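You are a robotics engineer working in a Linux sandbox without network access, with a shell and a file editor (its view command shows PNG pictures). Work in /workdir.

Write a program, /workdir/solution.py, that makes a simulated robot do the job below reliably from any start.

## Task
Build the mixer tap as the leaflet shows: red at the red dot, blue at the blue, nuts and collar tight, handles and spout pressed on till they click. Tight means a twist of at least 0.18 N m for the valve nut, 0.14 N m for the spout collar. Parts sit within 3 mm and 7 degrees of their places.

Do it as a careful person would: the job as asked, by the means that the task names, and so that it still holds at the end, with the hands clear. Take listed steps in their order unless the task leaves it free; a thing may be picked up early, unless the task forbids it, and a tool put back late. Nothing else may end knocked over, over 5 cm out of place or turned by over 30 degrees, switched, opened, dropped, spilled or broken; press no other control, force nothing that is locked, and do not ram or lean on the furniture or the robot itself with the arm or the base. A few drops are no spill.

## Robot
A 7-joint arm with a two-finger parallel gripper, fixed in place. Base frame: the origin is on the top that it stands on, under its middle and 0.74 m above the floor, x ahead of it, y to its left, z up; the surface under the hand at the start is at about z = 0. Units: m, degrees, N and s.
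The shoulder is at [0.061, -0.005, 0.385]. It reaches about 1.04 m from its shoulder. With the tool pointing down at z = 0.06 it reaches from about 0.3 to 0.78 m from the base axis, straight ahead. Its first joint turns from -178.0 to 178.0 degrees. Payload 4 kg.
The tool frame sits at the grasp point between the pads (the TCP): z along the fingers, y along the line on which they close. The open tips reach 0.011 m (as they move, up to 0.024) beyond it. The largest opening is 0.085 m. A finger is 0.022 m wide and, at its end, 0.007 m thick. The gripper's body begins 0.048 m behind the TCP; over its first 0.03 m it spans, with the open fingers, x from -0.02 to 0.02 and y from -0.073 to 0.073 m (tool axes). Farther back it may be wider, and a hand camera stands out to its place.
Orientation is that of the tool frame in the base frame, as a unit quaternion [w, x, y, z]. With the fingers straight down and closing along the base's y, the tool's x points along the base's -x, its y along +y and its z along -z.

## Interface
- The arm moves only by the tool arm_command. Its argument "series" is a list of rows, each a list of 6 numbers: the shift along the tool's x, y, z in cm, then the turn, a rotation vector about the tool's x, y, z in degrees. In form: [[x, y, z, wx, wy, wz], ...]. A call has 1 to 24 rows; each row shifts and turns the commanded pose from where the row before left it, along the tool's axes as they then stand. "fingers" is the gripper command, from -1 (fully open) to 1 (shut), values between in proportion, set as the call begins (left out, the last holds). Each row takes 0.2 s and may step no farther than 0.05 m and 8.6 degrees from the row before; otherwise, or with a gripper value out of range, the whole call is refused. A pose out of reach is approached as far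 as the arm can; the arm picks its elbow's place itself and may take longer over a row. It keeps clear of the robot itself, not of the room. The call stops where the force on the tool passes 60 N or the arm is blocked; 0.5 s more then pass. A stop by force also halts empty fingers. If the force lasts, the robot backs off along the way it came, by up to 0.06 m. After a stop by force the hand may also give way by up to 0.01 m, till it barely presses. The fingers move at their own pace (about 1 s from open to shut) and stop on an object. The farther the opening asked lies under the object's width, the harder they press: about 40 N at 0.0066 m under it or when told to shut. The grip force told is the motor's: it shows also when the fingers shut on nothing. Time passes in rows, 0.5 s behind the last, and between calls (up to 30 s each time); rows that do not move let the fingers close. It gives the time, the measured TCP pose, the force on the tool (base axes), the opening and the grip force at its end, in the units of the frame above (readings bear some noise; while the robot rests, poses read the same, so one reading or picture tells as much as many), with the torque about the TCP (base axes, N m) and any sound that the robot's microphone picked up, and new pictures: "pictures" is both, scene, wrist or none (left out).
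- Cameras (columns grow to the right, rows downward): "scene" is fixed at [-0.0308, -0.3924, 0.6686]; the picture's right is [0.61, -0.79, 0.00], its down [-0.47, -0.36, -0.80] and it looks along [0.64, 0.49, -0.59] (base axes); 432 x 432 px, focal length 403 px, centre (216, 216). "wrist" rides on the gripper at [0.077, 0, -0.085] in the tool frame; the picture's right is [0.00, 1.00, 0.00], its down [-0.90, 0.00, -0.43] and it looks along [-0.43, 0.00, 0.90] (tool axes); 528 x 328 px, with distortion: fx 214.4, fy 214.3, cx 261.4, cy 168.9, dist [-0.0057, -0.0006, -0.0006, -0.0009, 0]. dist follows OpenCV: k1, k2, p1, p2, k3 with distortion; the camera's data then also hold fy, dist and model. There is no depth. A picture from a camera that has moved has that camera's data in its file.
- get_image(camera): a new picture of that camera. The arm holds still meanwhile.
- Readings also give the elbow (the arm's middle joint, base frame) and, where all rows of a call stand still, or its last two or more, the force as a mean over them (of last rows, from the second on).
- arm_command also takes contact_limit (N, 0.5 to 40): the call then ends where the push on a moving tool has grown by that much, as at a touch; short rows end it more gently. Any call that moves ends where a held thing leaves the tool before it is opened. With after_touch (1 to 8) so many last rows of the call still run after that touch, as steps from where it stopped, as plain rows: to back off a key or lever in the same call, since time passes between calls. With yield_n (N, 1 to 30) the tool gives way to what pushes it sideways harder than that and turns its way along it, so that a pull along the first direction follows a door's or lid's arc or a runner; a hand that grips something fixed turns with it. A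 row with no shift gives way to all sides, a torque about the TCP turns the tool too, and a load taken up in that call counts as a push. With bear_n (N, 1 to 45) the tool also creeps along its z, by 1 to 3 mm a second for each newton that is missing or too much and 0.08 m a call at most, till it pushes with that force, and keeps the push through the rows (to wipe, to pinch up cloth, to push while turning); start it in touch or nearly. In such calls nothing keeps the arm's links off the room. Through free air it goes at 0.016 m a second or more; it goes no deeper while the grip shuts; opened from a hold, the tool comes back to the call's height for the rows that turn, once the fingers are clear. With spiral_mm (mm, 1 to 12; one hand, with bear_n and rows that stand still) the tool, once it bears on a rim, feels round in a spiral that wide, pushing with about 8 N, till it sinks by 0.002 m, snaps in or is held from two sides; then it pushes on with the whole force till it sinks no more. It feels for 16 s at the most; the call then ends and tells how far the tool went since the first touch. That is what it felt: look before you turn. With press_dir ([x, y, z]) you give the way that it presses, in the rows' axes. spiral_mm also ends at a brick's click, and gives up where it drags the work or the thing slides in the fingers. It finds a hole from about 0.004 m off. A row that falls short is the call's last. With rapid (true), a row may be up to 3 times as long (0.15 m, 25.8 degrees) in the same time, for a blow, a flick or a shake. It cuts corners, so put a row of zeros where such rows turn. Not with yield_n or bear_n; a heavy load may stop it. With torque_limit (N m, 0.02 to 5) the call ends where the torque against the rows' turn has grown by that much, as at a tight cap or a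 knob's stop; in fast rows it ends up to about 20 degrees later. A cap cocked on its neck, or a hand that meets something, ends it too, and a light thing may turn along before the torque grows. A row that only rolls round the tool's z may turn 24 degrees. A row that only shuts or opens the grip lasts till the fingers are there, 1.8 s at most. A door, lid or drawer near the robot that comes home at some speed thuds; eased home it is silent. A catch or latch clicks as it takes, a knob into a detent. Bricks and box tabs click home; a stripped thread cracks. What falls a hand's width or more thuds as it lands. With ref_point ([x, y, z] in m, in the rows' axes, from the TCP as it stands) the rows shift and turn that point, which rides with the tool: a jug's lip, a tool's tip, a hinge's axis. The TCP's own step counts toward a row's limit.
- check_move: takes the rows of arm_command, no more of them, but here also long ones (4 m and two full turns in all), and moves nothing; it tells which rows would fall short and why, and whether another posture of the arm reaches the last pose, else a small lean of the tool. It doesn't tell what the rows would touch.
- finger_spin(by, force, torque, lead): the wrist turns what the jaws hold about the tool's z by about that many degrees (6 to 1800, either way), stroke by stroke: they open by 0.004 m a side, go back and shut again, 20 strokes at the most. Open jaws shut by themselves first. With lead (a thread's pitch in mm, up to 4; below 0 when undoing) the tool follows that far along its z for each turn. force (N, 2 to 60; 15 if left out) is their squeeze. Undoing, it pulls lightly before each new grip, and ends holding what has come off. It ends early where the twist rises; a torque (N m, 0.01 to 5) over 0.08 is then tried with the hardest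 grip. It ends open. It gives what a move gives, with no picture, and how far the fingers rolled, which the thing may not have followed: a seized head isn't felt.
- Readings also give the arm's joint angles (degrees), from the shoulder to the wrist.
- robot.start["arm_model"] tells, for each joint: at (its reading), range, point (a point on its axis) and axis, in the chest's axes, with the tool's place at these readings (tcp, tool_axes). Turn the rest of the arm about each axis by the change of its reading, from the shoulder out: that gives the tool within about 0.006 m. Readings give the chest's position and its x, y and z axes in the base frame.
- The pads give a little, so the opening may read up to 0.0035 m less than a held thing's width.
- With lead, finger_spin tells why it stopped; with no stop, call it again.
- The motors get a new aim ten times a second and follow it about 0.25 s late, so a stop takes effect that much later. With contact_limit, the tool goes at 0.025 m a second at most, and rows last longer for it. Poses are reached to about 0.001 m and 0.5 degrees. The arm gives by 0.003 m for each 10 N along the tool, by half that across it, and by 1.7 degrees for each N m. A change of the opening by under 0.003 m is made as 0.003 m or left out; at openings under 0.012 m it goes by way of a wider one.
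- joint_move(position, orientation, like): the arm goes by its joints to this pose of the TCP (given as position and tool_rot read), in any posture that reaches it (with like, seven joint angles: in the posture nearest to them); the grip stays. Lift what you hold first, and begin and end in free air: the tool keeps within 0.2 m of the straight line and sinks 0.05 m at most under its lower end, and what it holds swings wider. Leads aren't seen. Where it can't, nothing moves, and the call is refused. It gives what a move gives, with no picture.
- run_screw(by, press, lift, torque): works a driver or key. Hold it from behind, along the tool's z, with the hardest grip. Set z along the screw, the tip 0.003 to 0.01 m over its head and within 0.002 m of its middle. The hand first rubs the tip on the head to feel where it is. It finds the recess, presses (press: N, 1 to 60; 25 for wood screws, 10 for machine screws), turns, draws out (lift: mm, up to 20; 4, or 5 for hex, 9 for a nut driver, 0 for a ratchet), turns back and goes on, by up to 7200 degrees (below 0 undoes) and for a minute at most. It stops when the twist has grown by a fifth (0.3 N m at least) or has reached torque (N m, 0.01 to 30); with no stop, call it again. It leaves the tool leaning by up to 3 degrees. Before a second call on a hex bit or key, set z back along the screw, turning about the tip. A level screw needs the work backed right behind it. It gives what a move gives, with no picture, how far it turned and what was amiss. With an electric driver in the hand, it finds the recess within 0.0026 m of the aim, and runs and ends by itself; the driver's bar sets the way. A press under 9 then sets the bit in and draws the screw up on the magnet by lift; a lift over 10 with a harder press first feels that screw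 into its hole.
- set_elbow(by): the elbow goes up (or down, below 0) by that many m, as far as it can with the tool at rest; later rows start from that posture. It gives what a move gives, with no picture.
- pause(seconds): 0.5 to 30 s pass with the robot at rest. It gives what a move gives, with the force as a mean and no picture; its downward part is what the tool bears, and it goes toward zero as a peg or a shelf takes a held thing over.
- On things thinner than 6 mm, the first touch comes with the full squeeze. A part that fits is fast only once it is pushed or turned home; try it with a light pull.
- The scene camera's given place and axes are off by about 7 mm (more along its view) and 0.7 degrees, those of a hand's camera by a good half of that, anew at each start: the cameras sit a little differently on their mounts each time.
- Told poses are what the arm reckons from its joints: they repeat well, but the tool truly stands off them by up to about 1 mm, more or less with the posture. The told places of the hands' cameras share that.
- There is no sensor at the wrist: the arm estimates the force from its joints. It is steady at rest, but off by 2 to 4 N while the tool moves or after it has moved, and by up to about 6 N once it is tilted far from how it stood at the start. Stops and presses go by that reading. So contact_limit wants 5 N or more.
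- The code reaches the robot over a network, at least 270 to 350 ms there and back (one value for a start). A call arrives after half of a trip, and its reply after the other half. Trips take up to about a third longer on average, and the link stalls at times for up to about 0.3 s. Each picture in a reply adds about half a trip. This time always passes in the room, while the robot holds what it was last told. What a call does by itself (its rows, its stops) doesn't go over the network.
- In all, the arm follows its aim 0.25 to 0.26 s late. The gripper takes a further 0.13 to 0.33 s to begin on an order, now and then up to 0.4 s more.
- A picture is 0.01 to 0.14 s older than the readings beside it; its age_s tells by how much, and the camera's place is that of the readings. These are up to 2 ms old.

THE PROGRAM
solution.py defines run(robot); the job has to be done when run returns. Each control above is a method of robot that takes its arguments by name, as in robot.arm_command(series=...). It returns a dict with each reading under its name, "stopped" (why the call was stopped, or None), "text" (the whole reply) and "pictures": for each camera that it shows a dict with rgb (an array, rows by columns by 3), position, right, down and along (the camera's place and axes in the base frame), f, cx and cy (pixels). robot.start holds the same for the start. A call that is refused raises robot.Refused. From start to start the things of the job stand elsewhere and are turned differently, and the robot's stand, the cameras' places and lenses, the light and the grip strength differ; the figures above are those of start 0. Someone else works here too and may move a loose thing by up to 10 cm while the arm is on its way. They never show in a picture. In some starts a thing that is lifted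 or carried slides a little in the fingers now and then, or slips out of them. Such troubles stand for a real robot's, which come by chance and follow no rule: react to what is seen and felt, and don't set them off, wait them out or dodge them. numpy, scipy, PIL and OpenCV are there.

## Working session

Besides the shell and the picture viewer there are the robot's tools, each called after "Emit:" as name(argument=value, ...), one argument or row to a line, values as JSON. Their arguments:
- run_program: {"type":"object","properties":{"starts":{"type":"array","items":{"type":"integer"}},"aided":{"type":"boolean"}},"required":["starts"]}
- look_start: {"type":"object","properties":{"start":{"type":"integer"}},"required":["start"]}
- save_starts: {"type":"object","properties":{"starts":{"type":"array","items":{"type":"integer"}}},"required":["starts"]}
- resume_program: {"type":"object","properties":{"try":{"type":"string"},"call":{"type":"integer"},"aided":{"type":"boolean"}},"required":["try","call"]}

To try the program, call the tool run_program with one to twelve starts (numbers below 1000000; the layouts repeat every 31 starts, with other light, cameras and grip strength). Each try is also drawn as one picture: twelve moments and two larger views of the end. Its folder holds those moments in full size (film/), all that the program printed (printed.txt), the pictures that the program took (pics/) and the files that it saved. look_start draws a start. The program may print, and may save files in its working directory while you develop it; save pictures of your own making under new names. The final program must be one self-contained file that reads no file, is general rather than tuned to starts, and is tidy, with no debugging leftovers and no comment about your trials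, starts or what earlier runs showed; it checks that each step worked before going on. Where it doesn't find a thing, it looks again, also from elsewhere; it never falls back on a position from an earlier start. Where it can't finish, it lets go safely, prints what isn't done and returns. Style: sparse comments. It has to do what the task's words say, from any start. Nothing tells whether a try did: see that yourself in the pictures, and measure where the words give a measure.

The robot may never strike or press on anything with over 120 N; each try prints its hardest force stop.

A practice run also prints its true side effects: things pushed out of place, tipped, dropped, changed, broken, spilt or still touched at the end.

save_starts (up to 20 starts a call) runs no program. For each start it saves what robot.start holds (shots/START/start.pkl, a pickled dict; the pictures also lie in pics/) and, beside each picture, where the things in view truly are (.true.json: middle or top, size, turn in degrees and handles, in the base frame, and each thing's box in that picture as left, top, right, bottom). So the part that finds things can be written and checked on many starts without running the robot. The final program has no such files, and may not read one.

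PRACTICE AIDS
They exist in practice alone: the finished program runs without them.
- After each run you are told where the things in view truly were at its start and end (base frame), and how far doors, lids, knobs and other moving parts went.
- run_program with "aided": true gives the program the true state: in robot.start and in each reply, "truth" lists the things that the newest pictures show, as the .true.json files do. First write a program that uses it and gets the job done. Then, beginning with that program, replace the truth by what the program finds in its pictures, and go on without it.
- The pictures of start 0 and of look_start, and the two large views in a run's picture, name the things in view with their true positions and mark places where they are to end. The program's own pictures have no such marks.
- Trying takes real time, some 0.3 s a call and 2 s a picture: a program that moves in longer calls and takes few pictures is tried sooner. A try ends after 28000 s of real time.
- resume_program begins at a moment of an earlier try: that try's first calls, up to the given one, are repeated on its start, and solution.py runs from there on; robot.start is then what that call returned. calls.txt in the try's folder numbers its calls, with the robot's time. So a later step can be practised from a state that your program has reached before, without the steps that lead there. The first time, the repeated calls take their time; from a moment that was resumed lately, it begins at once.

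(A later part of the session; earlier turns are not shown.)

View /workdir/tmp/a.png

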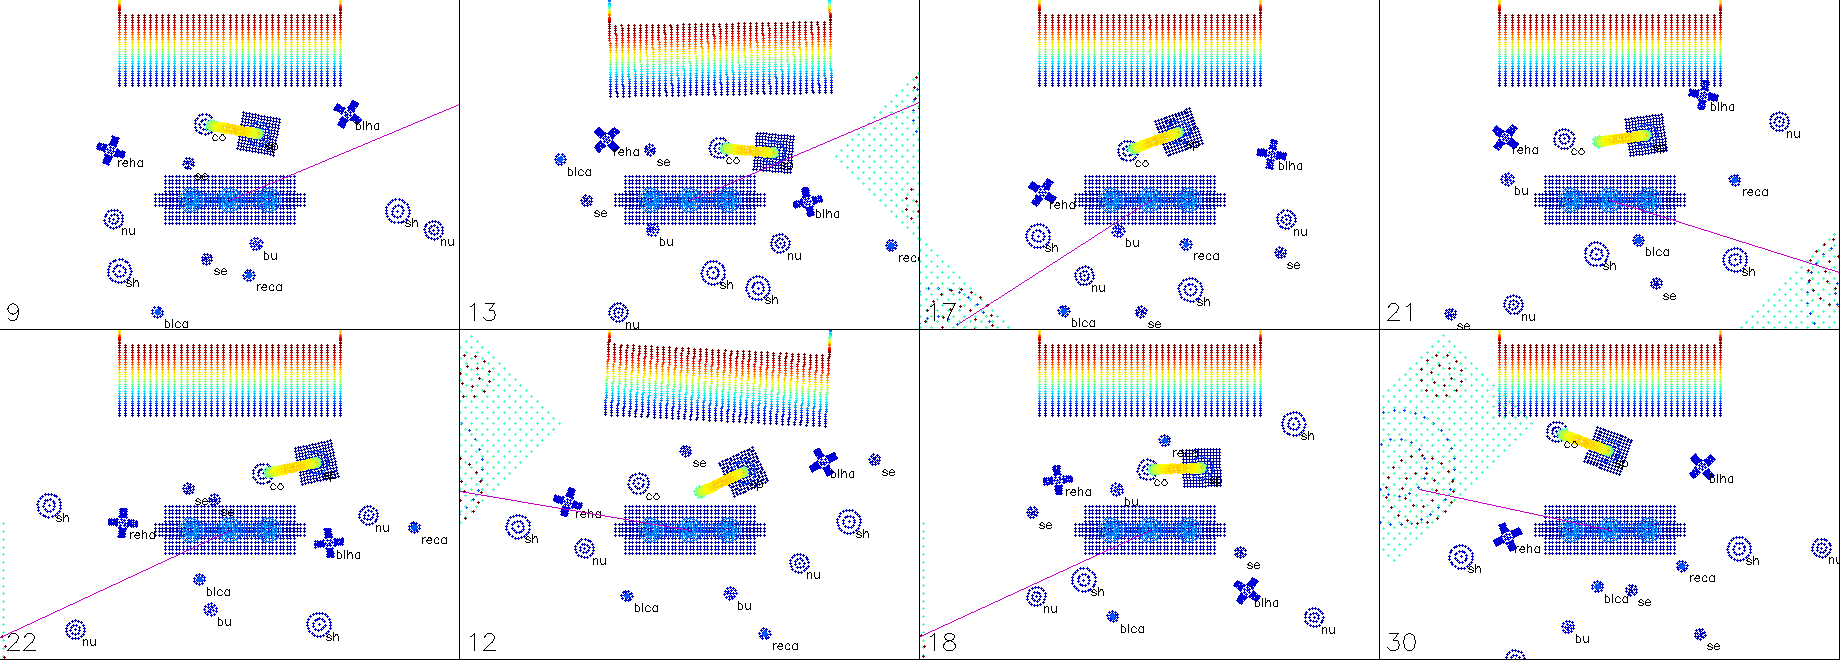

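```bash
cd /workdir && ls && wc -l src/*.py && cat src/10_base.py src/20_kit.py src/25_hand.py
```

```text
bak
dev
pics
runs
shots
solution.py
src
start0
tmp
  176 src/10_base.py
   87 src/20_kit.py
   65 src/25_hand.py
  159 src/30_shot.py
  162 src/40_find.py
  150 src/50_arm.py
  103 src/60_table.py
  293 src/70_worker.py
  304 src/80_job.py
 1499 total
"""Builds the mixer tap in the leaflet's order: seals, cartridges, nuts, bush, collar, shrouds,
handles, spout. Lengths are in metres, angles in degrees."""
from contextlib import suppress
from dataclasses import dataclass
from functools import cached_property
from itertools import takewhile

import cv2
import numpy as np
from scipy import ndimage
from scipy.optimize import least_squares, linear_sum_assignment
from scipy.spatial import KDTree
from scipy.spatial.transform import Rotation

EX, EY, UP = np.eye(3)


class Trouble(Exception):
    """A step did not work out."""


# ---------------------------------------------------------------- geometry

def unit(v):
    return v / np.maximum(np.linalg.norm(v, axis=-1, keepdims=True), 1e-12)


def wrap(angle, period=360.0):
    return (angle + period / 2) % period - period / 2


def heading(v):
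    return float(np.degrees(np.arctan2(v[1], v[0])))


def angle_between(a, b):
    return float(np.degrees(np.arccos(np.clip(unit(a) @ unit(b), -1, 1))))


def turn(axis, angle):
    return Rotation.from_rotvec(np.asarray(axis, float) * np.radians(angle)).as_matrix()


def lattice(*axes):
    return np.stack(np.meshgrid(*axes, indexing="ij"), -1).reshape(-1, len(axes)).astype(float)


def span(low, high, step):
    return np.linspace(low, high, int(np.ceil((high - low) / step - 1e-9)) + 1)


class Pose:
    def __init__(self, p=(0, 0, 0), R=None):
        self.p = np.array(p, float)
        self.R = np.eye(3) if R is None else np.array(R, float)

    def __matmul__(self, other):
        return Pose(self.out(other.p), self.R @ other.R)

    def out(self, points):
        return np.asarray(points) @ self.R.T + self.p

    def into(self, points):
        return (np.asarray(points) - self.p) @ self.R

    def inverse(self):
        return Pose(-self.p @ self.R, self.R.T)

    def shifted(self, shift):
        return Pose(self.p + shift, self.R)

    def at_height(self, z):
        return Pose([self.p[0], self.p[1], z], self.R)

    def turned(self, axis, angle, about=None):
        about = self.p if about is None else about
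        R = turn(axis, angle)
        return Pose(about + R @ (self.p - about), R @ self.R)

    def gap(self, other):
        """Distance and angle to another pose."""
        angle = np.degrees(Rotation.from_matrix(self.R.T @ other.R).magnitude())
        return np.linalg.norm(other.p - self.p), angle

    @property
    def yaw(self):
        return heading(self.R[:, 0])

    @property
    def tilt(self):
        return angle_between(self.R[:, 2], UP)


def standing(xy, z=0.0, yaw=0.0):
    return Pose([xy[0], xy[1], z], turn(UP, yaw))


def mean_pose(poses):
    R = Rotation.from_matrix([pose.R for pose in poses]).mean().as_matrix()
    return Pose(np.mean([pose.p for pose in poses], axis=0), R)


def hanging(xy, z, yaw):
    """A tool pose with the fingers straight down and the camera towards yaw."""
    return Pose([xy[0], xy[1], z], turn(UP, yaw) @ np.diag([1.0, -1.0, -1.0]))


class Shape:
    """Edge model of a thing: circles (radius, centre), rods (radius, from, to), straight edges.
    The rods of a bare shape only hide what is behind them."""

    def __init__(self, circles=(), rods=(), lines=(), bare=False):
        def point(v):
            return UP * v if np.isscalar(v) else np.array(v, float)
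        self.circles = [(r, point(c)) for r, c in circles]
        self.rods = [(r, point(a), point(b)) for r, a, b in rods]
        self.lines = [(point(a), point(b)) for a, b in lines]
        self.bare = bare

    def outline(self, eye, step):
        """Points and tangents of the edges that are seen from eye, in the thing's own frame."""
        points, tangents, lines = [], [], list(self.lines)
        for r, centre in self.circles:
            a = np.linspace(0, 2 * np.pi, max(8, int(2 * np.pi * r / step)), endpoint=False)
            points.append(centre + r * np.c_[np.cos(a), np.sin(a), 0 * a])
            tangents.append(np.c_[-np.sin(a), np.cos(a), 0 * a])
        for r, a, b in [] if self.bare else self.rods:
            side = r * unit(np.cross(b - a, eye - a))
            lines += [(a + side, b + side), (a - side, b - side)]
        for a, b in lines:
            n = max(1, round(np.linalg.norm(b - a) / step))
            points.append(a + np.outer((np.arange(n) + 0.5) / n, b - a))
            tangents.append(np.tile(unit(b - a), (n, 1)))
        points, tangents = np.vstack(points), np.vstack(tangents)
        seen = ~self.hides(points, eye)
        return points[seen], tangents[seen]

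    def hides(self, points, eye, grow=-0.0003):
        """Which points have one of the rods between them and eye."""
        ray = unit(eye - points)
        hidden = np.zeros(len(points), bool)
        for r, a, b in self.rods:
            axis = unit(b - a)
            height, climb = (points - a) @ axis, ray @ axis + 1e-9
            offset, drift = points - a - np.outer(height, axis), ray - np.outer(climb, axis)
            speed = (drift ** 2).sum(1) + 1e-12
            nearest = -(offset * drift).sum(1) / speed
            chord = nearest ** 2 - ((offset ** 2).sum(1) - (r + grow) ** 2) / speed
            half = np.sqrt(np.maximum(chord, 0))
            ends = np.sort([(-grow - height) / climb,
                            (np.linalg.norm(b - a) + grow - height) / climb], axis=0)
            enter = np.maximum(np.maximum(nearest - half, ends[0]), 0)
            hidden |= enter < np.minimum(nearest + half, ends[1])
        return hidden

    def skin(self, step=0.006):
        """Points on the rods' surfaces."""
        points = []
        for r, a, b in self.rods:
            u = unit(np.cross(b - a, [0.3, 0.5, 0.8]))
            v = unit(np.cross(b - a, u))
            angles = np.linspace(0, 2 * np.pi, max(8, int(2 * np.pi * r / step)), endpoint=False)
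            ring = r * (np.outer(np.cos(angles), u) + np.outer(np.sin(angles), v))
            points += [a + t * unit(b - a) + ring for t in span(0, np.linalg.norm(b - a), step)]
            points += [a + ring[::2] / 2, b + ring[::2] / 2]
        return np.vstack(points)


def loop(corners):
    return list(zip(corners, corners[1:] + corners[:1]))


def rectangle(half_x, half_y, z):
    return loop([(-half_x, -half_y, z), (half_x, -half_y, z), (half_x, half_y, z), (-half_x, half_y, z)])


# ---------------------------------------------------------------- the kit

@dataclass(frozen=True, eq=False)
class Kind:
    """A sort of part. Its frame is at its foot. Standing, it is gripped with the finger tips at the
    height tips; lying, at its waist. falls lists the (tilt, spin) in which it can lie after a drop."""
    name: str
    colour: str
    shape: Shape
    height: float
    width: float
    tips: float
    waist: float
    falls: tuple = ((90, 0), (180, 0))
    squeeze: float = 0.012
    period: float = 0.0
    grip_yaws: tuple = tuple(range(0, 360, 10))

    @cached_property
    def skin(self):
        return np.r_[self.shape.skin(), [self.height * UP]]

    def middle(self, pose):
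        return pose.out(self.height / 2 * UP)

    def resting(self, place, R):
        """The pose in which it touches the table with its middle over a place."""
        return Pose(place - self.middle(Pose(R=R)), R).at_height(-(self.skin @ R[2]).min())

    def stances(self, place, fallen):
        tilts = [(0, 0), *(self.falls if fallen else ())]
        return [self.resting(place, turn(UP, yaw) @ turn(EY, tilt) @ turn(UP, spin)) for tilt, spin in tilts
                for yaw in np.arange(0, 360 if tilt % 180 else self.period or 1, 10)]


def ring(radius, height, hole, bore):
    return Shape([(radius, 0.0005), (radius, height), (hole, height), (bore, 0)], [(radius, 0, height)])


def cartridge(colour):
    shape = Shape([(0.0098, 0.0005), (0.0098, 0.019), (0.0039, 0.053)], [(0.0098, 0, 0.019), (0.0039, 0.019, 0.053)])
    return Kind(colour + " cartridge", colour, shape, 0.054, 0.008, 0.034, 0.042, ((90, 0), (100, 0)))


def handle(colour):
    arms = [(0.0055, turn(UP, a) @ [0.012, 0, 0.0178], turn(UP, a) @ [0.026, 0, 0.0178]) for a in range(0, 360, 90)]
    shape = Shape([(0.0123, 0.0005), (0.0072, 0.0277), (0.0045, 0)], [(0.0123, 0, 0.0245)] + arms)
    return Kind(colour + " handle", colour, shape, 0.028, 0.038, 0.008, 0.018, ((61, 45), (165, 45), (180, 45)),
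                period=90, grip_yaws=(45, 135, 225, 315))


def swan_neck(start):
    arch = [(0.046 - 0.046 * np.cos(a), 0, 0.111 + 0.046 * np.sin(a)) for a in np.linspace(0, np.pi, 11)]
    bends = [(0, 0, start)] + arch + [(0.092, 0, 0.106)]
    return Shape([], [(0.008, a, b) for a, b in zip(bends, bends[1:])] + [(0.0105, bends[-1], (0.092, 0, 0.088))])


SEAL = Kind("seal", "black", ring(0.0098, 0.0138, 0.0037, 0.0037), 0.014, 0.019, 0.007, 0.012, ((90, 0),))
NUT = Kind("nut", "brass", ring(0.0174, 0.0138, 0.0062, 0.0143), 0.014, 0.035, 0.003, 0.012)
BUSH = Kind("bush", "pale", ring(0.0111, 0.0265, 0.0086, 0.0086), 0.027, 0.0222, 0.014, 0.022, ((90, 0),), 0.004)
COLLAR = Kind("collar", "pale", ring(0.019, 0.0137, 0.009, 0.0155), 0.014, 0.0385, 0.003, 0.012)
SHROUD = Kind("shroud", "pale", Shape([(0.0222, 0.0005), (0.0197, 0.0257), (0.0049, 0.027), (0.0195, 0)],
                                      [(0.0222, 0, 0.02)]), 0.027, 0.044, 0.008, 0.016)
CARTRIDGES = {colour: cartridge(colour) for colour in ("red", "blue")}
HANDLES = {colour: handle(colour) for colour in ("red", "blue")}
SPOUT = Kind("spout", "pale", swan_neck(0), 0.166, 0.016, 0.098, 0.09, ((90, 90), (90, -90)),
             period=360, grip_yaws=(0, 180))
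SMALL_PARTS = [SEAL, SEAL, NUT, NUT, SHROUD, SHROUD, BUSH, COLLAR, *CARTRIDGES.values(), *HANDLES.values()]

BLOCK_PLATE, BLOCK_TOP = 0.006, 0.047
BLOCK = Shape([(0.0215, BLOCK_TOP), (0.0215, BLOCK_PLATE)], [(0.0215, 0, BLOCK_TOP)],
              rectangle(0.035, 0.035, BLOCK_PLATE))
NECK = swan_neck(0.042)

# The board's frame: x along it, the coloured dots towards -y.
BOARD_HALF, BOARD_TOP, SOCKET_PITCH, RIM = (0.124, 0.0445), 0.014, 0.075, 0.0711
DOTS = np.array([(-SOCKET_PITCH, -0.0366, BOARD_TOP), (SOCKET_PITCH, -0.0366, BOARD_TOP)])
SOCKET_RADII = {-SOCKET_PITCH: (0.01405, 0.0106), 0.0: (0.0151, 0.012), SOCKET_PITCH: (0.01405, 0.0106)}
BOARD = Shape([(0.0059, dot) for dot in DOTS] + [(r, (x, 0, RIM)) for x, radii in SOCKET_RADII.items() for r in radii],
              [(radii[0], (x, 0, BOARD_TOP), (x, 0, RIM)) for x, radii in SOCKET_RADII.items()],
              rectangle(*BOARD_HALF, BOARD_TOP), bare=True)

# The leaflet's frame: x along its lower edge, leaning back towards +y.
LEAFLET_CORNERS = [(-0.21, 0, 0.002), (0.21, 0, 0.002), (0.21, 0.139, 0.264), (-0.21, 0.139, 0.264)]
LEAFLET = Shape(lines=loop(LEAFLET_CORNERS))


# ---------------------------------------------------------------- the hand

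FULL_OPENING = 0.085


def tip_reach(opening):
    """How far the finger tips stand beyond the TCP; they swing on links."""
    return np.sqrt(0.0575 ** 2 - (opening / 2 - 0.0055) ** 2) - 0.0332


def finger_boxes(opening):
    """Pads, links and palm as (low, high) corners in the tool frame."""
    tip, inner = tip_reach(opening), opening / 2
    boxes = [((-0.02, -0.07, -0.11), (0.02, 0.07, -0.048))]
    for half, near, far, back, front in ((0.011, inner, inner + 0.008, tip - 0.02, tip),
                                         (0.011, inner, inner + 0.014, tip - 0.04, tip - 0.02),
                                         (0.02, inner, inner + 0.031, tip - 0.058, tip - 0.038),
                                         (0.02, inner / 2, min(inner + 0.045, 0.074), -0.06, tip - 0.055)):
        boxes += [((-half, near, back), (half, far, front)), ((-half, -far, back), (half, -near, front))]
    return boxes


def pad_edges(opening):
    tip = tip_reach(opening)
    return Shape(lines=[((x, y, tip - 0.02), (x, y, tip - 0.002))
                        for x in (-0.011, 0.011) for y in (-opening / 2, opening / 2)])


WRIST_BOXES = [((0.059, -0.016, -0.115), (0.101, 0.016, -0.072)),
               ((0.03, -0.016, -0.135), (0.08, 0.016, -0.09)),
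               ((0.03, -0.051, -0.17), (0.081, 0.051, -0.132)),
               ((-0.059, -0.022, -0.121), (-0.03, 0.022, -0.074))]
WRIST_RODS = [(0.042, -0.23 * UP, -0.08 * UP), (0.05, -0.37 * UP, -0.16 * UP)]


class Hand:
    """The room that the hand takes up at an opening, with the part that it holds."""

    def __init__(self, opening, kind=None, in_hand=None):
        self.boxes, self.rods = np.array(finger_boxes(opening) + WRIST_BOXES), list(WRIST_RODS)
        self.corners = np.vstack([lattice(*box.T) for box in self.boxes] + [-0.37 * UP])
        extent = self.corners
        if kind:
            self.rods += [(r, in_hand.out(a), in_hand.out(b)) for r, a, b in kind.shape.rods]
            extent = np.r_[extent, in_hand.out(kind.skin)]
        self.low, self.high = extent.min(0), extent.max(0)

    def clearance(self, tools, points, enough=0.02):
        """The least distance from the points at any of the poses; 0 if the hand is in the table."""
        gap = enough
        for tool in tools:
            q = tool.into(points)
            q = q[((q > self.low - gap) & (q < self.high + gap)).all(1)]
            if len(q):
                beyond = np.maximum(np.maximum(self.boxes[:, :1] - q, q - self.boxes[:, 1:]), 0)
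                gap = min(gap, np.sqrt((beyond ** 2).sum(2).min()))
                for radius, a, b in self.rods:
                    along = (q - a) @ unit(b - a)
                    aside = np.maximum(np.linalg.norm(q - a - np.outer(along, unit(b - a)), axis=1) - radius, 0)
                    gap = min(gap, np.hypot(aside, along - np.clip(along, 0, np.linalg.norm(b - a))).min())
            if gap == 0 or tool.out(self.corners)[:, 2].min() < 0.0005:
                return 0.0
        return gap
```

```bash
cd /workdir && cat src/30_shot.py src/40_find.py
```

```text
# ---------------------------------------------------------------- pictures

def camera_pose(picture):
    axes = np.c_[picture["right"], picture["down"], picture["along"]]
    return Pose(picture["position"], Rotation.from_matrix(axes).as_matrix())


class Shot:
    """A picture and its camera; mount corrects the told place, axes and focal length."""

    def __init__(self, picture, mount=None, tool=None, opening=None):
        self.picture, self.tool, self.opening = picture, tool, opening
        self.told = camera_pose(picture)
        self.centre = np.array([picture["cx"], picture["cy"]], float)
        self.dist = np.array(picture.get("dist", np.zeros(5)), float)
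        self.remount(np.zeros(7) if mount is None else mount)
        self.rgb = cv2.GaussianBlur(np.asarray(picture["rgb"], np.float32), (0, 0), 0.6)
        self.open = self._not_hand(7 if mount is None else 2)
        self.dx = cv2.Sobel(self.rgb, cv2.CV_32F, 1, 0) / 8
        self.dy = cv2.Sobel(self.rgb, cv2.CV_32F, 0, 1) / 8
        xx, xy, yy = (self.dx ** 2).sum(2), (self.dx * self.dy).sum(2), (self.dy ** 2).sum(2)
        self.grain = 3 * np.sqrt(np.median((xx + yy)[self.open > 0])) + 1.5
        scale = self.open / (xx + yy + self.grain ** 2)
        self.busy = (xx + yy) * scale
        self.edge = np.dstack([(xx - yy) * scale, 2 * xy * scale])
        pixels = self.rgb[self.open > 0][::7]
        dull = pixels[np.ptp(pixels, axis=1) <= 0.25 * pixels.max(1)]
        self.grey = np.median(dull if len(dull) > 100 else pixels, axis=0)

    def remount(self, mount):
        self.eye = self.told @ Pose(mount[:3], Rotation.from_rotvec(mount[3:6]).as_matrix())
        f = self.picture["f"]
        self.focal = np.array([f, self.picture.get("fy", f)]) * (1 + mount[6])

    def _not_hand(self, margin):
        mask = np.ones(self.rgb.shape[:2], np.uint8)
        if self.tool is not None:
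            for low, high in finger_boxes(self.opening):
                corners = self.pixels(self.tool.out(lattice(*zip(low, high))))
                cv2.fillConvexPoly(mask, cv2.convexHull(np.rint(corners).astype(np.int32)), 0)
        return cv2.erode(mask, np.ones((2 * margin + 1,) * 2, np.uint8)).astype(np.float32)

    def colour(self, name, pixels):
        """How much the pixels are of a colour, against the grey of the table."""
        def ramp(value, low, high):
            return np.clip((value - low) / (high - low), 0, 1)
        r, g, b = np.moveaxis((sample(self.rgb, pixels) + 4) / (self.grey + 4), -1, 0)
        top = np.maximum(np.maximum(r, g), b)
        yellow = (g - b) / (g + b)
        warm = ramp((g - b) / np.maximum(r - b, 0.01), 0.3, 0.45)
        tint = ramp(1 - np.minimum(np.minimum(r, g), b) / top, 0.25, 0.45)
        dark = ramp(top, 0.7, 0.5)
        return {"red": ramp((r - g) / (r + g), 0.12, 0.25) * (1 - warm),
                "blue": ramp((b - r) / (b + r), 0.1, 0.25),
                "brass": ramp(yellow, 0.15, 0.35) * warm,
                "wood": ramp(yellow, 0.06, 0.15) * warm,
                "black": dark * (1 - tint),
                "pale": (1 - dark) * (1 - tint)}[name]

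    def pixels(self, points):
        q = self.eye.into(points)
        depth = np.maximum(q[..., 2], 1e-3)
        x, y = np.clip(q[..., 0] / depth, -2.5, 2.5), np.clip(q[..., 1] / depth, -2.5, 2.5)
        k1, k2, p1, p2, k3 = self.dist
        rr = x * x + y * y
        gain = 1 + rr * (k1 + rr * (k2 + rr * k3))
        return np.stack([x * gain + 2 * p1 * x * y + p2 * (rr + 2 * x * x),
                         y * gain + p1 * (rr + 2 * y * y) + 2 * p2 * x * y], -1) * self.focal + self.centre

    def normals(self, points, tangents):
        along = unit(self.pixels(points + 1e-4 * tangents) - self.pixels(points))
        return np.c_[-along[:, 1], along[:, 0]]

    def pixel_size(self, point):
        return max(self.eye.into(point)[2], 0.02) / self.focal[0]

    def sees(self, points):
        return sample(self.open, self.pixels(points)) > 0.99


def sample(layer, pixels):
    flat = np.asarray(pixels, np.float32).reshape(-1, 2)
    block = np.pad(flat, ((0, -len(flat) % 256), (0, 0))).reshape(-1, 256, 2)
    values = cv2.remap(layer, block, None, cv2.INTER_LINEAR).reshape(-1, *layer.shape[2:])
    return values[:len(flat)].reshape(np.shape(pixels)[:-1] + layer.shape[2:])


def edge_scores(shot, shape, pose, shifts, spacing=2.0):
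    """How well the picture's edges follow the outline at each shift, and how much of it is in view."""
    points, tangents = shape.outline(pose.into(shot.eye.p), spacing * shot.pixel_size(pose.p))
    points = pose.out(points)
    n = shot.normals(points, tangents @ pose.R.T)
    pixels = shot.pixels(points + shifts[:, None])
    agree = (sample(shot.edge, pixels) * np.c_[n[:, 0] ** 2 - n[:, 1] ** 2, 2 * n[:, 0] * n[:, 1]]).sum(2)
    return agree.mean(1), sample(shot.open, pixels).mean(1)


def search(shots, shape, poses, shifts, spacing=2.0):
    """The best of the poses, each tried at all shifts, and its score."""
    best = (poses[0], -1.0)
    for pose in poses:
        agree, seen = np.sum([edge_scores(s, shape, pose, shifts, spacing) for s in shots], axis=0)
        scores = agree / np.maximum(seen, 0.6)
        if scores.max() > best[1]:
            best = (pose.shifted(shifts[scores.argmax()]), float(scores.max()))
    return best


def level_shifts(reach, step):
    return lattice(span(-reach, reach, step), span(-reach, reach, step), [0])


def match(shots, shape, pose):
    return search(shots, shape, [pose], np.zeros((1, 3)))[1]


def trace(shot, shape, pose, reach):
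    """Pairs outline points with the picture's nearest edges: points, pixels, normals, weights."""
    points, tangents = shape.outline(pose.into(shot.eye.p), 1.5 * shot.pixel_size(pose.p))
    pixels = shot.pixels(pose.out(points))
    normals = shot.normals(pose.out(points), tangents @ pose.R.T)
    offsets = span(-reach, reach, 0.5)
    probes = pixels[:, None] + offsets[:, None] * normals[:, None]
    across = (sample(shot.dx, probes) * normals[:, None, :1] + sample(shot.dy, probes) * normals[:, None, 1:])
    slope = ndimage.gaussian_filter1d(np.linalg.norm(across, axis=2), 0.8, axis=1, mode="nearest")
    before, here, after = slope[:, :-2], slope[:, 1:-1], slope[:, 2:]
    peaks = ((here > before) & (here >= after)) * here ** 2 / (here ** 2 + (2 * shot.grain) ** 2)
    row = np.arange(len(points))
    col = (peaks * np.exp(-(offsets[1:-1] / reach) ** 2)).argmax(1)
    a, b, c = before[row, col], here[row, col], after[row, col]
    offset = offsets[1:-1][col] + np.clip(0.25 * (c - a) / np.maximum(2 * b - a - c, 1e-6), -0.5, 0.5)
    found = pixels + offset[:, None] * normals
    return points, found, normals, peaks[row, col] * (sample(shot.open, found) > 0.99)


def misfit(shot, pose, pairs):
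    points, found, normals, weights = pairs
    return ((shot.pixels(pose.out(points)) - found) * normals).sum(1) * weights


def refine(shots, shape, pose, slides=(EX, EY), spins=(), about=None):
    """Fits the pose to the edges, sliding along and spinning about the given axes only."""
    def moved(x):
        new = pose
        for axis, angle in zip(spins, x[len(slides):]):
            new = new.turned(axis, angle, about)
        return new.shifted(x[:len(slides)] @ np.array(slides) / 1000)

    x = np.zeros(len(slides) + len(spins))
    for reach in (3.0, 2.0, 2.0):
        pairs = [trace(s, shape, moved(x), reach) for s in shots]

        def residuals(x):
            new = moved(x)
            return np.concatenate([misfit(s, new, p) for s, p in zip(shots, pairs)] + [0.02 * x])
        x = least_squares(residuals, x, loss="cauchy", f_scale=0.5, max_nfev=12).x
    return moved(x)


# ---------------------------------------------------------------- finding things

def peaks(values, size, count):
    """Indices of the highest local maxima."""
    places = np.argwhere((values == ndimage.maximum_filter(values, size)) & (values > 0))
    return places[np.argsort(-values[tuple(places.T)])[:count]]


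def board_guesses(shot, count=3):
    """Poses at which a board-sized patch of wood lies on the table."""
    cell = 0.008
    xs, ys = span(-0.3, 0.9, cell), span(-0.84, 0.84, cell)
    ground = lattice(xs, ys, [BOARD_TOP]).reshape(len(xs), len(ys), 3)
    wood = shot.read(shot.colour["wood"] * shot.open, ground)
    window = lattice(*[np.arange(-20, 21) * cell] * 2, [0])
    yaws, scores = np.arange(0, 180, 7.5), []
    for yaw in yaws:
        beyond = (np.abs(window @ turn(UP, yaw))[:, :2] - BOARD_HALF).max(1).reshape(41, 41)
        inside, around = (beyond < 0) & (beyond > -0.02), (beyond > 0.004) & (beyond < 0.03)
        scores.append(cv2.filter2D(wood, -1, inside / inside.sum() - around / around.sum()))
    best, which = np.max(scores, axis=0), np.argmax(scores, axis=0)
    return [standing((xs[i], ys[j]), 0, yaws[which[i, j]]) for i, j in peaks(best - 0.15, 9, count)]


def find_board(shot):
    """The likeliest pose of the board in one picture, and its score."""
    best = (None, 0.0)
    for guess in board_guesses(shot):
        poses = [guess.turned(UP, flip + a) for flip in (0, 180) for a in span(-7.5, 7.5, 1.5)]
        pose, _ = search([shot], BOARD, poses, level_shifts(0.014, 0.002), 4.0)
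        for flip in (0, 180):
            fitted = refine([shot], BOARD, pose.turned(UP, flip), (EX, EY, UP), (UP,))
            score = match([shot], BOARD, fitted)
            if score > best[1]:
                best = (fitted, score)
    return best


def calibrate(shots, board, mount):
    """Fits the hand camera's mount and the board's pose to pictures of the board."""
    fits = []
    for shot in shots:
        pose, _ = search([shot], BOARD, [board.turned(UP, a) for a in (-1.5, 0, 1.5)], level_shifts(0.026, 0.002), 4.0)
        pose = refine([shot], BOARD, pose, (EX, EY, UP), (UP,))
        if match([shot], BOARD, pose) > 0.4:
            fits.append((shot, pose))
    if len(fits) < 4:
        raise Trouble("the board does not show in the hand camera")
    loose = np.array([0.005] * 3 + [0.01] * 3 + [0.01])

    def settle(x):
        for shot, _ in fits:
            shot.remount(x[:7] * loose)
        return standing(x[7:9] / 1000, 0, x[9])

    x = np.r_[mount / loose, 1000 * board.p[:2], board.yaw]
    for _ in range(3):
        pairs = [(shot, trace(shot, BOARD, pose, 2.0)) for shot, pose in fits]

        def residuals(x):
            pose = settle(x)
            return np.concatenate([misfit(shot, pose, p) for shot, p in pairs] + [0.3 * x[:7]])
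        x = least_squares(residuals, x, loss="soft_l1", f_scale=0.3, max_nfev=30).x
        fits = [(shot, settle(x)) for shot, _ in fits]
    return x[:7] * loose, settle(x)


def best_views(shots, point, count=5):
    """The pictures that show a point from nearest by."""
    return sorted((s for s in shots if s.sees(point)), key=lambda s: np.linalg.norm(s.eye.p - point))[:count]


def share(shots, colour, points):
    """How much of what shows at the points is of that colour."""
    amount = sum((s.colour(colour, s.pixels(points)) * s.sees(points)).sum() for s in shots)
    return amount / max(sum(s.sees(points).sum() for s in shots), 1)


def find_leaflet(shots, board):
    behind = board @ standing((0, 0.25))
    views = best_views(shots, behind.p, 6)
    shifts = lattice(span(-0.2, 0.2, 0.05), span(-0.12, 0.15, 0.003), [0]) @ board.R.T
    pose, _ = search(views, Shape(lines=LEAFLET.lines[:1]), [behind.turned(UP, a) for a in span(-15, 15, 1)], shifts, 8.0)
    shifts = lattice(span(-0.2, 0.2, 0.003), span(-0.09, 0.03, 0.003), [0]) @ pose.R.T
    pose = refine(views, LEAFLET, search(views, LEAFLET, [pose], shifts, 16.0)[0], spins=(UP,))
    return pose, match(views, LEAFLET, pose)


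def table_map(shots, board, measure, height):
    """The mean of measure(shot, pixels) over the table round the board, with the cells' places."""
    xs, ys = span(-0.56, 0.56, 0.003), span(-0.4, 0.4, 0.003)
    cells = board.out(lattice(xs, ys, [height])).reshape(len(xs), len(ys), 3)
    total, weight = 0.0, 1e-6
    for shot in shots:
        pixels = shot.pixels(cells)
        nearness = sample(shot.open, pixels) / np.linalg.norm(cells - shot.eye.p, axis=2) ** 6
        total, weight = total + nearness * measure(shot, pixels), weight + nearness
    return total / weight, cells


def in_block(block, yaw):
    return standing(block.p, BLOCK_PLATE, yaw)


def fit_spout(shots, block):
    """The spout's pose in its block, and its score."""
    views = best_views(shots, block.p + 0.12 * UP, 6)
    if not views:
        return block, 0.0
    pose, _ = search(views, NECK, [in_block(block, a) for a in range(0, 360, 4)], level_shifts(0.002, 0.002), 4.0)
    pose = refine(views, NECK, pose, spins=(UP,))
    return pose, match(views, NECK, pose)


def find_block(shots, board, bare_table):
    wood, cells = table_map(shots, board, lambda shot, pixels: shot.colour("wood", pixels), BLOCK_PLATE)
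    wood = ndimage.gaussian_filter(wood * bare_table(cells), 5)
    best = (None, 0.0)
    for i, j in peaks(wood - 0.25, 15, 6):
        views = best_views(shots, cells[i, j], 4)
        poses = [standing(cells[i, j], 0, a) for a in range(0, 90, 6)]
        pose = refine(views, BLOCK, search(views, BLOCK, poses, level_shifts(0.02, 0.0025), 4.0)[0], spins=(UP,))
        best = max(best, (pose, match(views, BLOCK, pose)), key=lambda found: found[1])
    return best


def likeness(shots, kind, pose):
    """Edge score of a part at a pose, lessened where its colour is missing."""
    skin = pose.out(kind.skin)
    fit = min(1, share(shots, kind.colour, skin) / 0.3)
    if kind.colour in ("pale", "black"):
        fit *= np.clip(1.3 - 2 * sum(share(shots, colour, skin) for colour in ("red", "blue", "brass")), 0, 1)
    return fit * match(shots, kind.shape, pose)


def fit_part(shots, kind, poses, reach=0.012):
    """The pose of a part within reach of one of the poses, and its likeness."""
    step = np.clip(1.2 * shots[0].pixel_size(poses[0].p), 0.001, 0.002)
    fits = []
    for tilt in {round(pose.tilt) for pose in poses}:
        alike = [pose for pose in poses if round(pose.tilt) == tilt]
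        pose, _ = search(shots, kind.shape, alike, level_shifts(reach, step), 3.0)
        pose = refine(shots, kind.shape, pose, spins=(UP,) if len(alike) > 1 else ())
        fits.append((pose, likeness(shots, kind, pose)))
    if len(fits) > 1 and max(f[1] for f in fits) > 0.35: note("stances", kind.name, fits[0][0].p, [(round(p.tilt), round(float(s), 2)) for p, s in fits])  #DEV
    return max(fits, key=lambda found: found[1])


def roundness(shot, pixels):
    """High where edges of all directions lie close together, as round a small thing."""
    def spread(layer):
        return cv2.GaussianBlur(layer, (0, 0), 5)
    mixed = spread(shot.busy ** 2) - np.linalg.norm(spread(shot.edge * shot.busy[..., None]), axis=2)
    return sample(np.log(np.maximum(mixed / 0.01, 1)), pixels)


def likely_spots(shots, board, bare_table, count):
    values, cells = table_map(shots, board, roundness, 0.012)
    values = ndimage.gaussian_filter(np.exp(values) * bare_table(cells), 2)
    return [cells[i, j] for i, j in peaks(values - 5, 9, count)]
```

```bash
cd /workdir && cat src/50_arm.py src/60_table.py
```

```text
# ---------------------------------------------------------------- the arm

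SHOULDER = np.array([0.06, 0.0, 0.385])
UPPER_ARM, FOREARM, WRIST_TO_TCP = 0.4208, 0.3143, 0.3095


def polar(tool):
    """A tool pose as radius, azimuth and height about the shoulder, then roll and lean."""
    azimuth = heading(tool.p - SHOULDER)
    R = turn(UP, -azimuth) @ tool.R
    lean = unit(np.cross(-UP, R[:, 2])) * angle_between(-UP, R[:, 2])
    roll = heading((turn(lean, -1) @ R)[:, 0])
    return np.array([np.hypot(*(tool.p - SHOULDER)[:2]), azimuth, tool.p[2], roll, lean[0], lean[1]])


def from_polar(c):
    return standing(SHOULDER, 0, c[1]) @ hanging((c[0], 0), c[2], c[3]).turned([c[4], c[5], 0], 1)


def line(start, end, step=0.047, angle=8.2):
    """Poses that lead straight from start to end."""
    distance, total = start.gap(end)
    count = max(1, int(np.ceil(max(distance / step, total / angle))))
    spin = Rotation.from_matrix(end.R @ start.R.T).as_rotvec(degrees=True)
    return [start.turned(spin, t).shifted(t * (end.p - start.p)) for t in np.arange(1, count + 1) / count]


def arc(start, end, step=0.048):
    """Poses that lead round the shoulder from one polar pose to another."""
    d = end - start
    length = np.linalg.norm([d[0], np.radians(d[1]) * max(start[0], end[0]), d[2]])
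    count = max(1, int(length / step), int(abs(d[1] + d[3]) / 8.6))
    while True:
        poses = [from_polar(start + t * d) for t in np.linspace(0, 1, count + 1)]
        if (np.array([a.gap(b) for a, b in zip(poses, poses[1:])]) < (step, 8.4)).all():
            return poses[1:]
        count += 1


def through(corners, step=0.047, angle=8.2):
    return [pose for a, b in zip(corners, corners[1:]) for pose in line(a, b, step, angle)]


def strain(tool):
    """How awkward a pose is for the arm with its elbow up; infinite if it is out of reach."""
    wrist = tool.p - WRIST_TO_TCP * tool.R[:, 2] - SHOULDER
    stretch = np.linalg.norm(wrist)
    if not 0.25 < stretch < 0.732:
        return np.inf
    side = unit(np.cross(UP, wrist))
    along = (UPPER_ARM ** 2 - FOREARM ** 2 + stretch ** 2) / (2 * stretch)
    elbow = along * unit(wrist) + np.sqrt(UPPER_ARM ** 2 - along ** 2) * np.cross(unit(wrist), side)
    bend = angle_between(wrist - elbow, tool.R[:, 2])
    swivel = abs(heading([tool.R[:, 2] @ np.cross(side, unit(wrist - elbow)), tool.R[:, 2] @ side]))
    if bend > 115:
        return np.inf
    excess = [(stretch - 0.7) / 0.02, (0.28 - stretch) / 0.02, (bend - 104) / 8, (12 - bend) / 12,
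              min(swivel - 45, 90) / 45, (abs(polar(tool)[3]) - 135) / 30]
    return float((np.maximum(excess, 0) ** 2).sum())


class Arm:
    """The robot's calls in terms of poses. aim is the commanded pose, tool the measured one."""

    def __init__(self, robot):
        self.robot, self.clicks = robot, 0
        self.take(robot.start)
        self.aim = self.tool

    def take(self, reading):
        w, x, y, z = reading["tool_rot"]
        self.tool = Pose(reading["position"], Rotation.from_quat([x, y, z, w]).as_matrix())
        self.opening, self.joints = reading["width"], np.array(reading["joint angles"])
        self.reading = reading
        self.clicks += any("snap" in row for row in reading["text"].splitlines() if row.startswith("heard"))

    def rows(self, poses):
        return [np.r_[100 * a.into(b.p), Rotation.from_matrix(a.R.T @ b.R).as_rotvec(degrees=True)].tolist()
                for a, b in zip([self.aim] + poses, poses)]

    def send(self, poses, opening=None, **options):
        """Moves through the poses; gives the reason if it ended early."""
        if opening is not None:
            options["fingers"] = float(np.clip(1 - 2 * opening / FULL_OPENING, -1, 1))
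        for first in range(0, len(poses), 24):
            batch = poses[first:first + 24]
            self.take(self.robot.arm_command(series=self.rows(batch), **options))
            stop = self.reading["stopped"] or ("out of reach" if "out of reach" in self.reading["text"] else None)
            if stop:
                way = unit(batch[-1].p - self.aim.p)
                on_line = self.aim.shifted(way * (way @ (self.tool.p - self.aim.p)))
                self.aim = on_line if "row's line" in stop else self.tool
                return stop
            self.aim = batch[-1]
        return None

    def grip(self, opening):
        self.send([self.aim], opening)

    def twist(self):
        return self.reading["ft_torque"][2]

    def polar(self):
        """Where the tool is; the last joint tells on which side of a half turn the roll lies."""
        c = polar(self.aim)
        c[3] = self.joints[6] + wrap(c[3] - self.joints[6])
        return c

    def rolled(self, angle, step, shift):
        """Poses that turn the hand about its own axis, counterclockwise seen from above, while it shifts."""
        count = max(1, int(np.ceil(abs(angle) / step)))
        return [self.aim.turned(-self.aim.R[:, 2], t * angle).shifted(t * shift) for t in np.arange(1, count + 1) / count]

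    def reaches(self, poses):
        stride = -(-len(poses) // 24)
        return "fall short" not in self.robot.check_move(series=self.rows(poses[::-stride][::-1]))["text"]

    def move(self, poses, opening=None, **options):
        stop = self.send(poses, opening, **options)
        if stop:
            raise Trouble(stop)

    def settle(self, target, tolerance=0.0005):
        """Brings the measured pose onto target. Tiny steps stick, so each goes by way of a short rise."""
        for _ in range(3):
            error = target.p - self.tool.p
            if np.hypot(*error[:2]) < tolerance and abs(error[2]) < 0.001 and self.tool.gap(target)[1] < 0.6:
                return
            goal = Pose(self.aim.p + error, target.R @ self.tool.R.T @ self.aim.R)
            self.move(through([self.aim, goal.shifted(0.004 * UP), goal, goal]))

    def raise_elbow(self):
        if abs(self.joints[2]) > 30:
            self.take(self.robot.set_elbow(by=0.3))
            self.aim = self.tool

    def feel(self, shift, limit=5):
        """Moves slowly until something is touched; tells whether it was."""
        stop = self.send(line(self.aim, self.aim.shifted(shift), 0.003), contact_limit=limit)
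        if stop and "force on the tool changed" not in stop:
            raise Trouble(stop)
        return bool(stop)

    def bear(self, force, rows=8, **options):
        """Pushes straight down; gives what the robot tells of it."""
        self.send([self.aim] * rows, bear_n=force, press_dir=(-UP @ self.aim.R).tolist(), **options)
        self.aim = self.tool
        return self.reading["text"]


# ---------------------------------------------------------------- what is where

def cuboid(low, high, step):
    """Points on the faces of a box."""
    points = lattice(*[span(a, b, step) for a, b in zip(low, high)])
    return points[(np.isclose(points, low) | np.isclose(points, high)).any(1)]


STAND_POINTS = np.vstack([cuboid((-0.117, -0.132, 0.05), (0.122, 0.242, 0.112), 0.015),
                          Shape(rods=[(0.11, 0, 0.05), (0.04, (-0.065, 0.185, 0.1), (-0.065, 0.185, 0.8)),
                                      (0.065, (0.06, 0, 0.1), (0.06, 0, 0.45))]).skin(0.02)])
BOARD_POINTS = np.vstack([cuboid((-0.124, -0.0445, 0), (0.124, 0.0445, BOARD_TOP), 0.007),
                          cuboid((-0.143, -0.01, 0), (0.143, 0.01, 0.005), 0.007),
                          cuboid((-SOCKET_PITCH, -0.011, 0.03), (SOCKET_PITCH, 0.011, 0.05), 0.007)]
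                         + [Shape(rods=[(0.022, BOARD_TOP, 0.06), (0.015, 0.06, RIM)]).skin() + x * EX
                            for x in SOCKET_RADII])
LEAFLET_POINTS = np.vstack([lattice(span(-0.212, 0.212, 0.012), span(0, 1, 0.035)) @ [EX, (0, 0.135, 0.266)],
                            lattice([-0.212, 0.212], span(0, 1, 0.04)) @ [EX, (0, -0.056, 0.266)] + 0.195 * EY,
                            lattice(span(-0.8, 0.8, 0.03), [0.22], span(0, 0.5, 0.03))])


@dataclass(eq=False)
class Part:
    kind: Kind
    pose: Pose = None
    fitted: bool = False

    def points(self):
        return self.pose.out(self.kind.skin)

    def stands(self):
        return self.pose is not None and self.pose.tilt < 5


class Table:
    """Where the things are. A part whose pose is None has to be looked for."""

    def __init__(self, board):
        self.board, self.leaflet, self.block = board, None, None
        self.spout = Part(SPOUT)
        self.parts = [Part(kind) for kind in SMALL_PARTS] + [self.spout]

    def points(self, without=None):
        """Points on everything that the hand must keep clear of."""
        groups = [STAND_POINTS, self.board.out(BOARD_POINTS)]
        groups += [part.points() for part in self.parts if part.pose and part is not without]
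        if self.leaflet:
            groups.append(self.leaflet.out(LEAFLET_POINTS))
        if self.block:
            groups.append(self.block.out(np.r_[BLOCK.skin(), cuboid((-0.035, -0.035, 0), (0.035, 0.035, BLOCK_PLATE), 0.006)]))
        return np.vstack(groups)

    def bare(self, cells):
        """Which places nothing known stands on."""
        def within(pose, half_x, half_y):
            return (np.abs(pose.into(cells)[..., :2]) < (half_x, half_y)).all(-1)
        taken = within(self.board, 0.126, 0.047) | within(self.board, 0.143, 0.012)
        taken |= np.hypot(cells[..., 0], cells[..., 1]) < 0.11
        if self.leaflet:
            taken |= within(self.leaflet @ standing((0, 0.2)), 0.215, 0.205)
        if self.block:
            taken |= within(self.block, 0.037, 0.037)
        for part in self.parts:
            if part.pose:
                away = np.linalg.norm((cells - part.kind.middle(part.pose))[..., :2], axis=-1)
                taken |= away < part.kind.width / 2 + 0.01
        return ~taken

    def update(self, shots, upset=None):
        """Finds the leaflet, the spout and all loose parts anew. One of the kind upset may have fallen."""
        leaflet, score = find_leaflet(shots, self.board)
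        note("leaflet", leaflet.p, score)  #DEV
        self.leaflet = leaflet if score > 0.35 else self.leaflet
        loose = [part for part in self.parts if not part.fitted]
        self.block = None
        for part in loose:
            part.pose = None
        block, score = find_block(shots, self.board, self.bare)
        note("block", block and block.p, score)  #DEV
        self.block = block if score > 0.2 else None
        if self.block and self.spout in loose:
            spout, score = fit_spout(shots, block)
            note("spout", spout.p, spout.yaw, score)  #DEV
            self.spout.pose = spout if score > 0.2 else None
        for fallen in ([upset], [upset], SMALL_PARTS):
            self.assign(shots, [part for part in loose if not part.pose and part is not self.spout], fallen)

    def assign(self, shots, missing, fallen):
        """Shares out the likely spots among the missing parts."""
        fits = []
        for spot in likely_spots(shots, self.board, self.bare, len(missing) + 8) if missing else []:
            views = best_views(shots, spot, 4)
            if views:
                fits.append({kind: fit_part(views, kind, kind.stances(spot, kind in fallen))
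                             for kind in {part.kind for part in missing}})
        scores = np.array([[fit[part.kind][1] for part in missing] for fit in fits]).reshape(len(fits), len(missing))
        for row, col in sorted(zip(*linear_sum_assignment(-scores)), key=lambda cell: -scores[cell]):
            pose, score = fits[row][missing[col].kind]
            note("found", missing[col].kind.name, pose.p, round(pose.yaw), round(pose.tilt), round(score, 2))  #DEV
            if score > (0.33 if pose.tilt < 5 else 0.4) and self.bare(missing[col].kind.middle(pose)):
                missing[col].pose = pose
```

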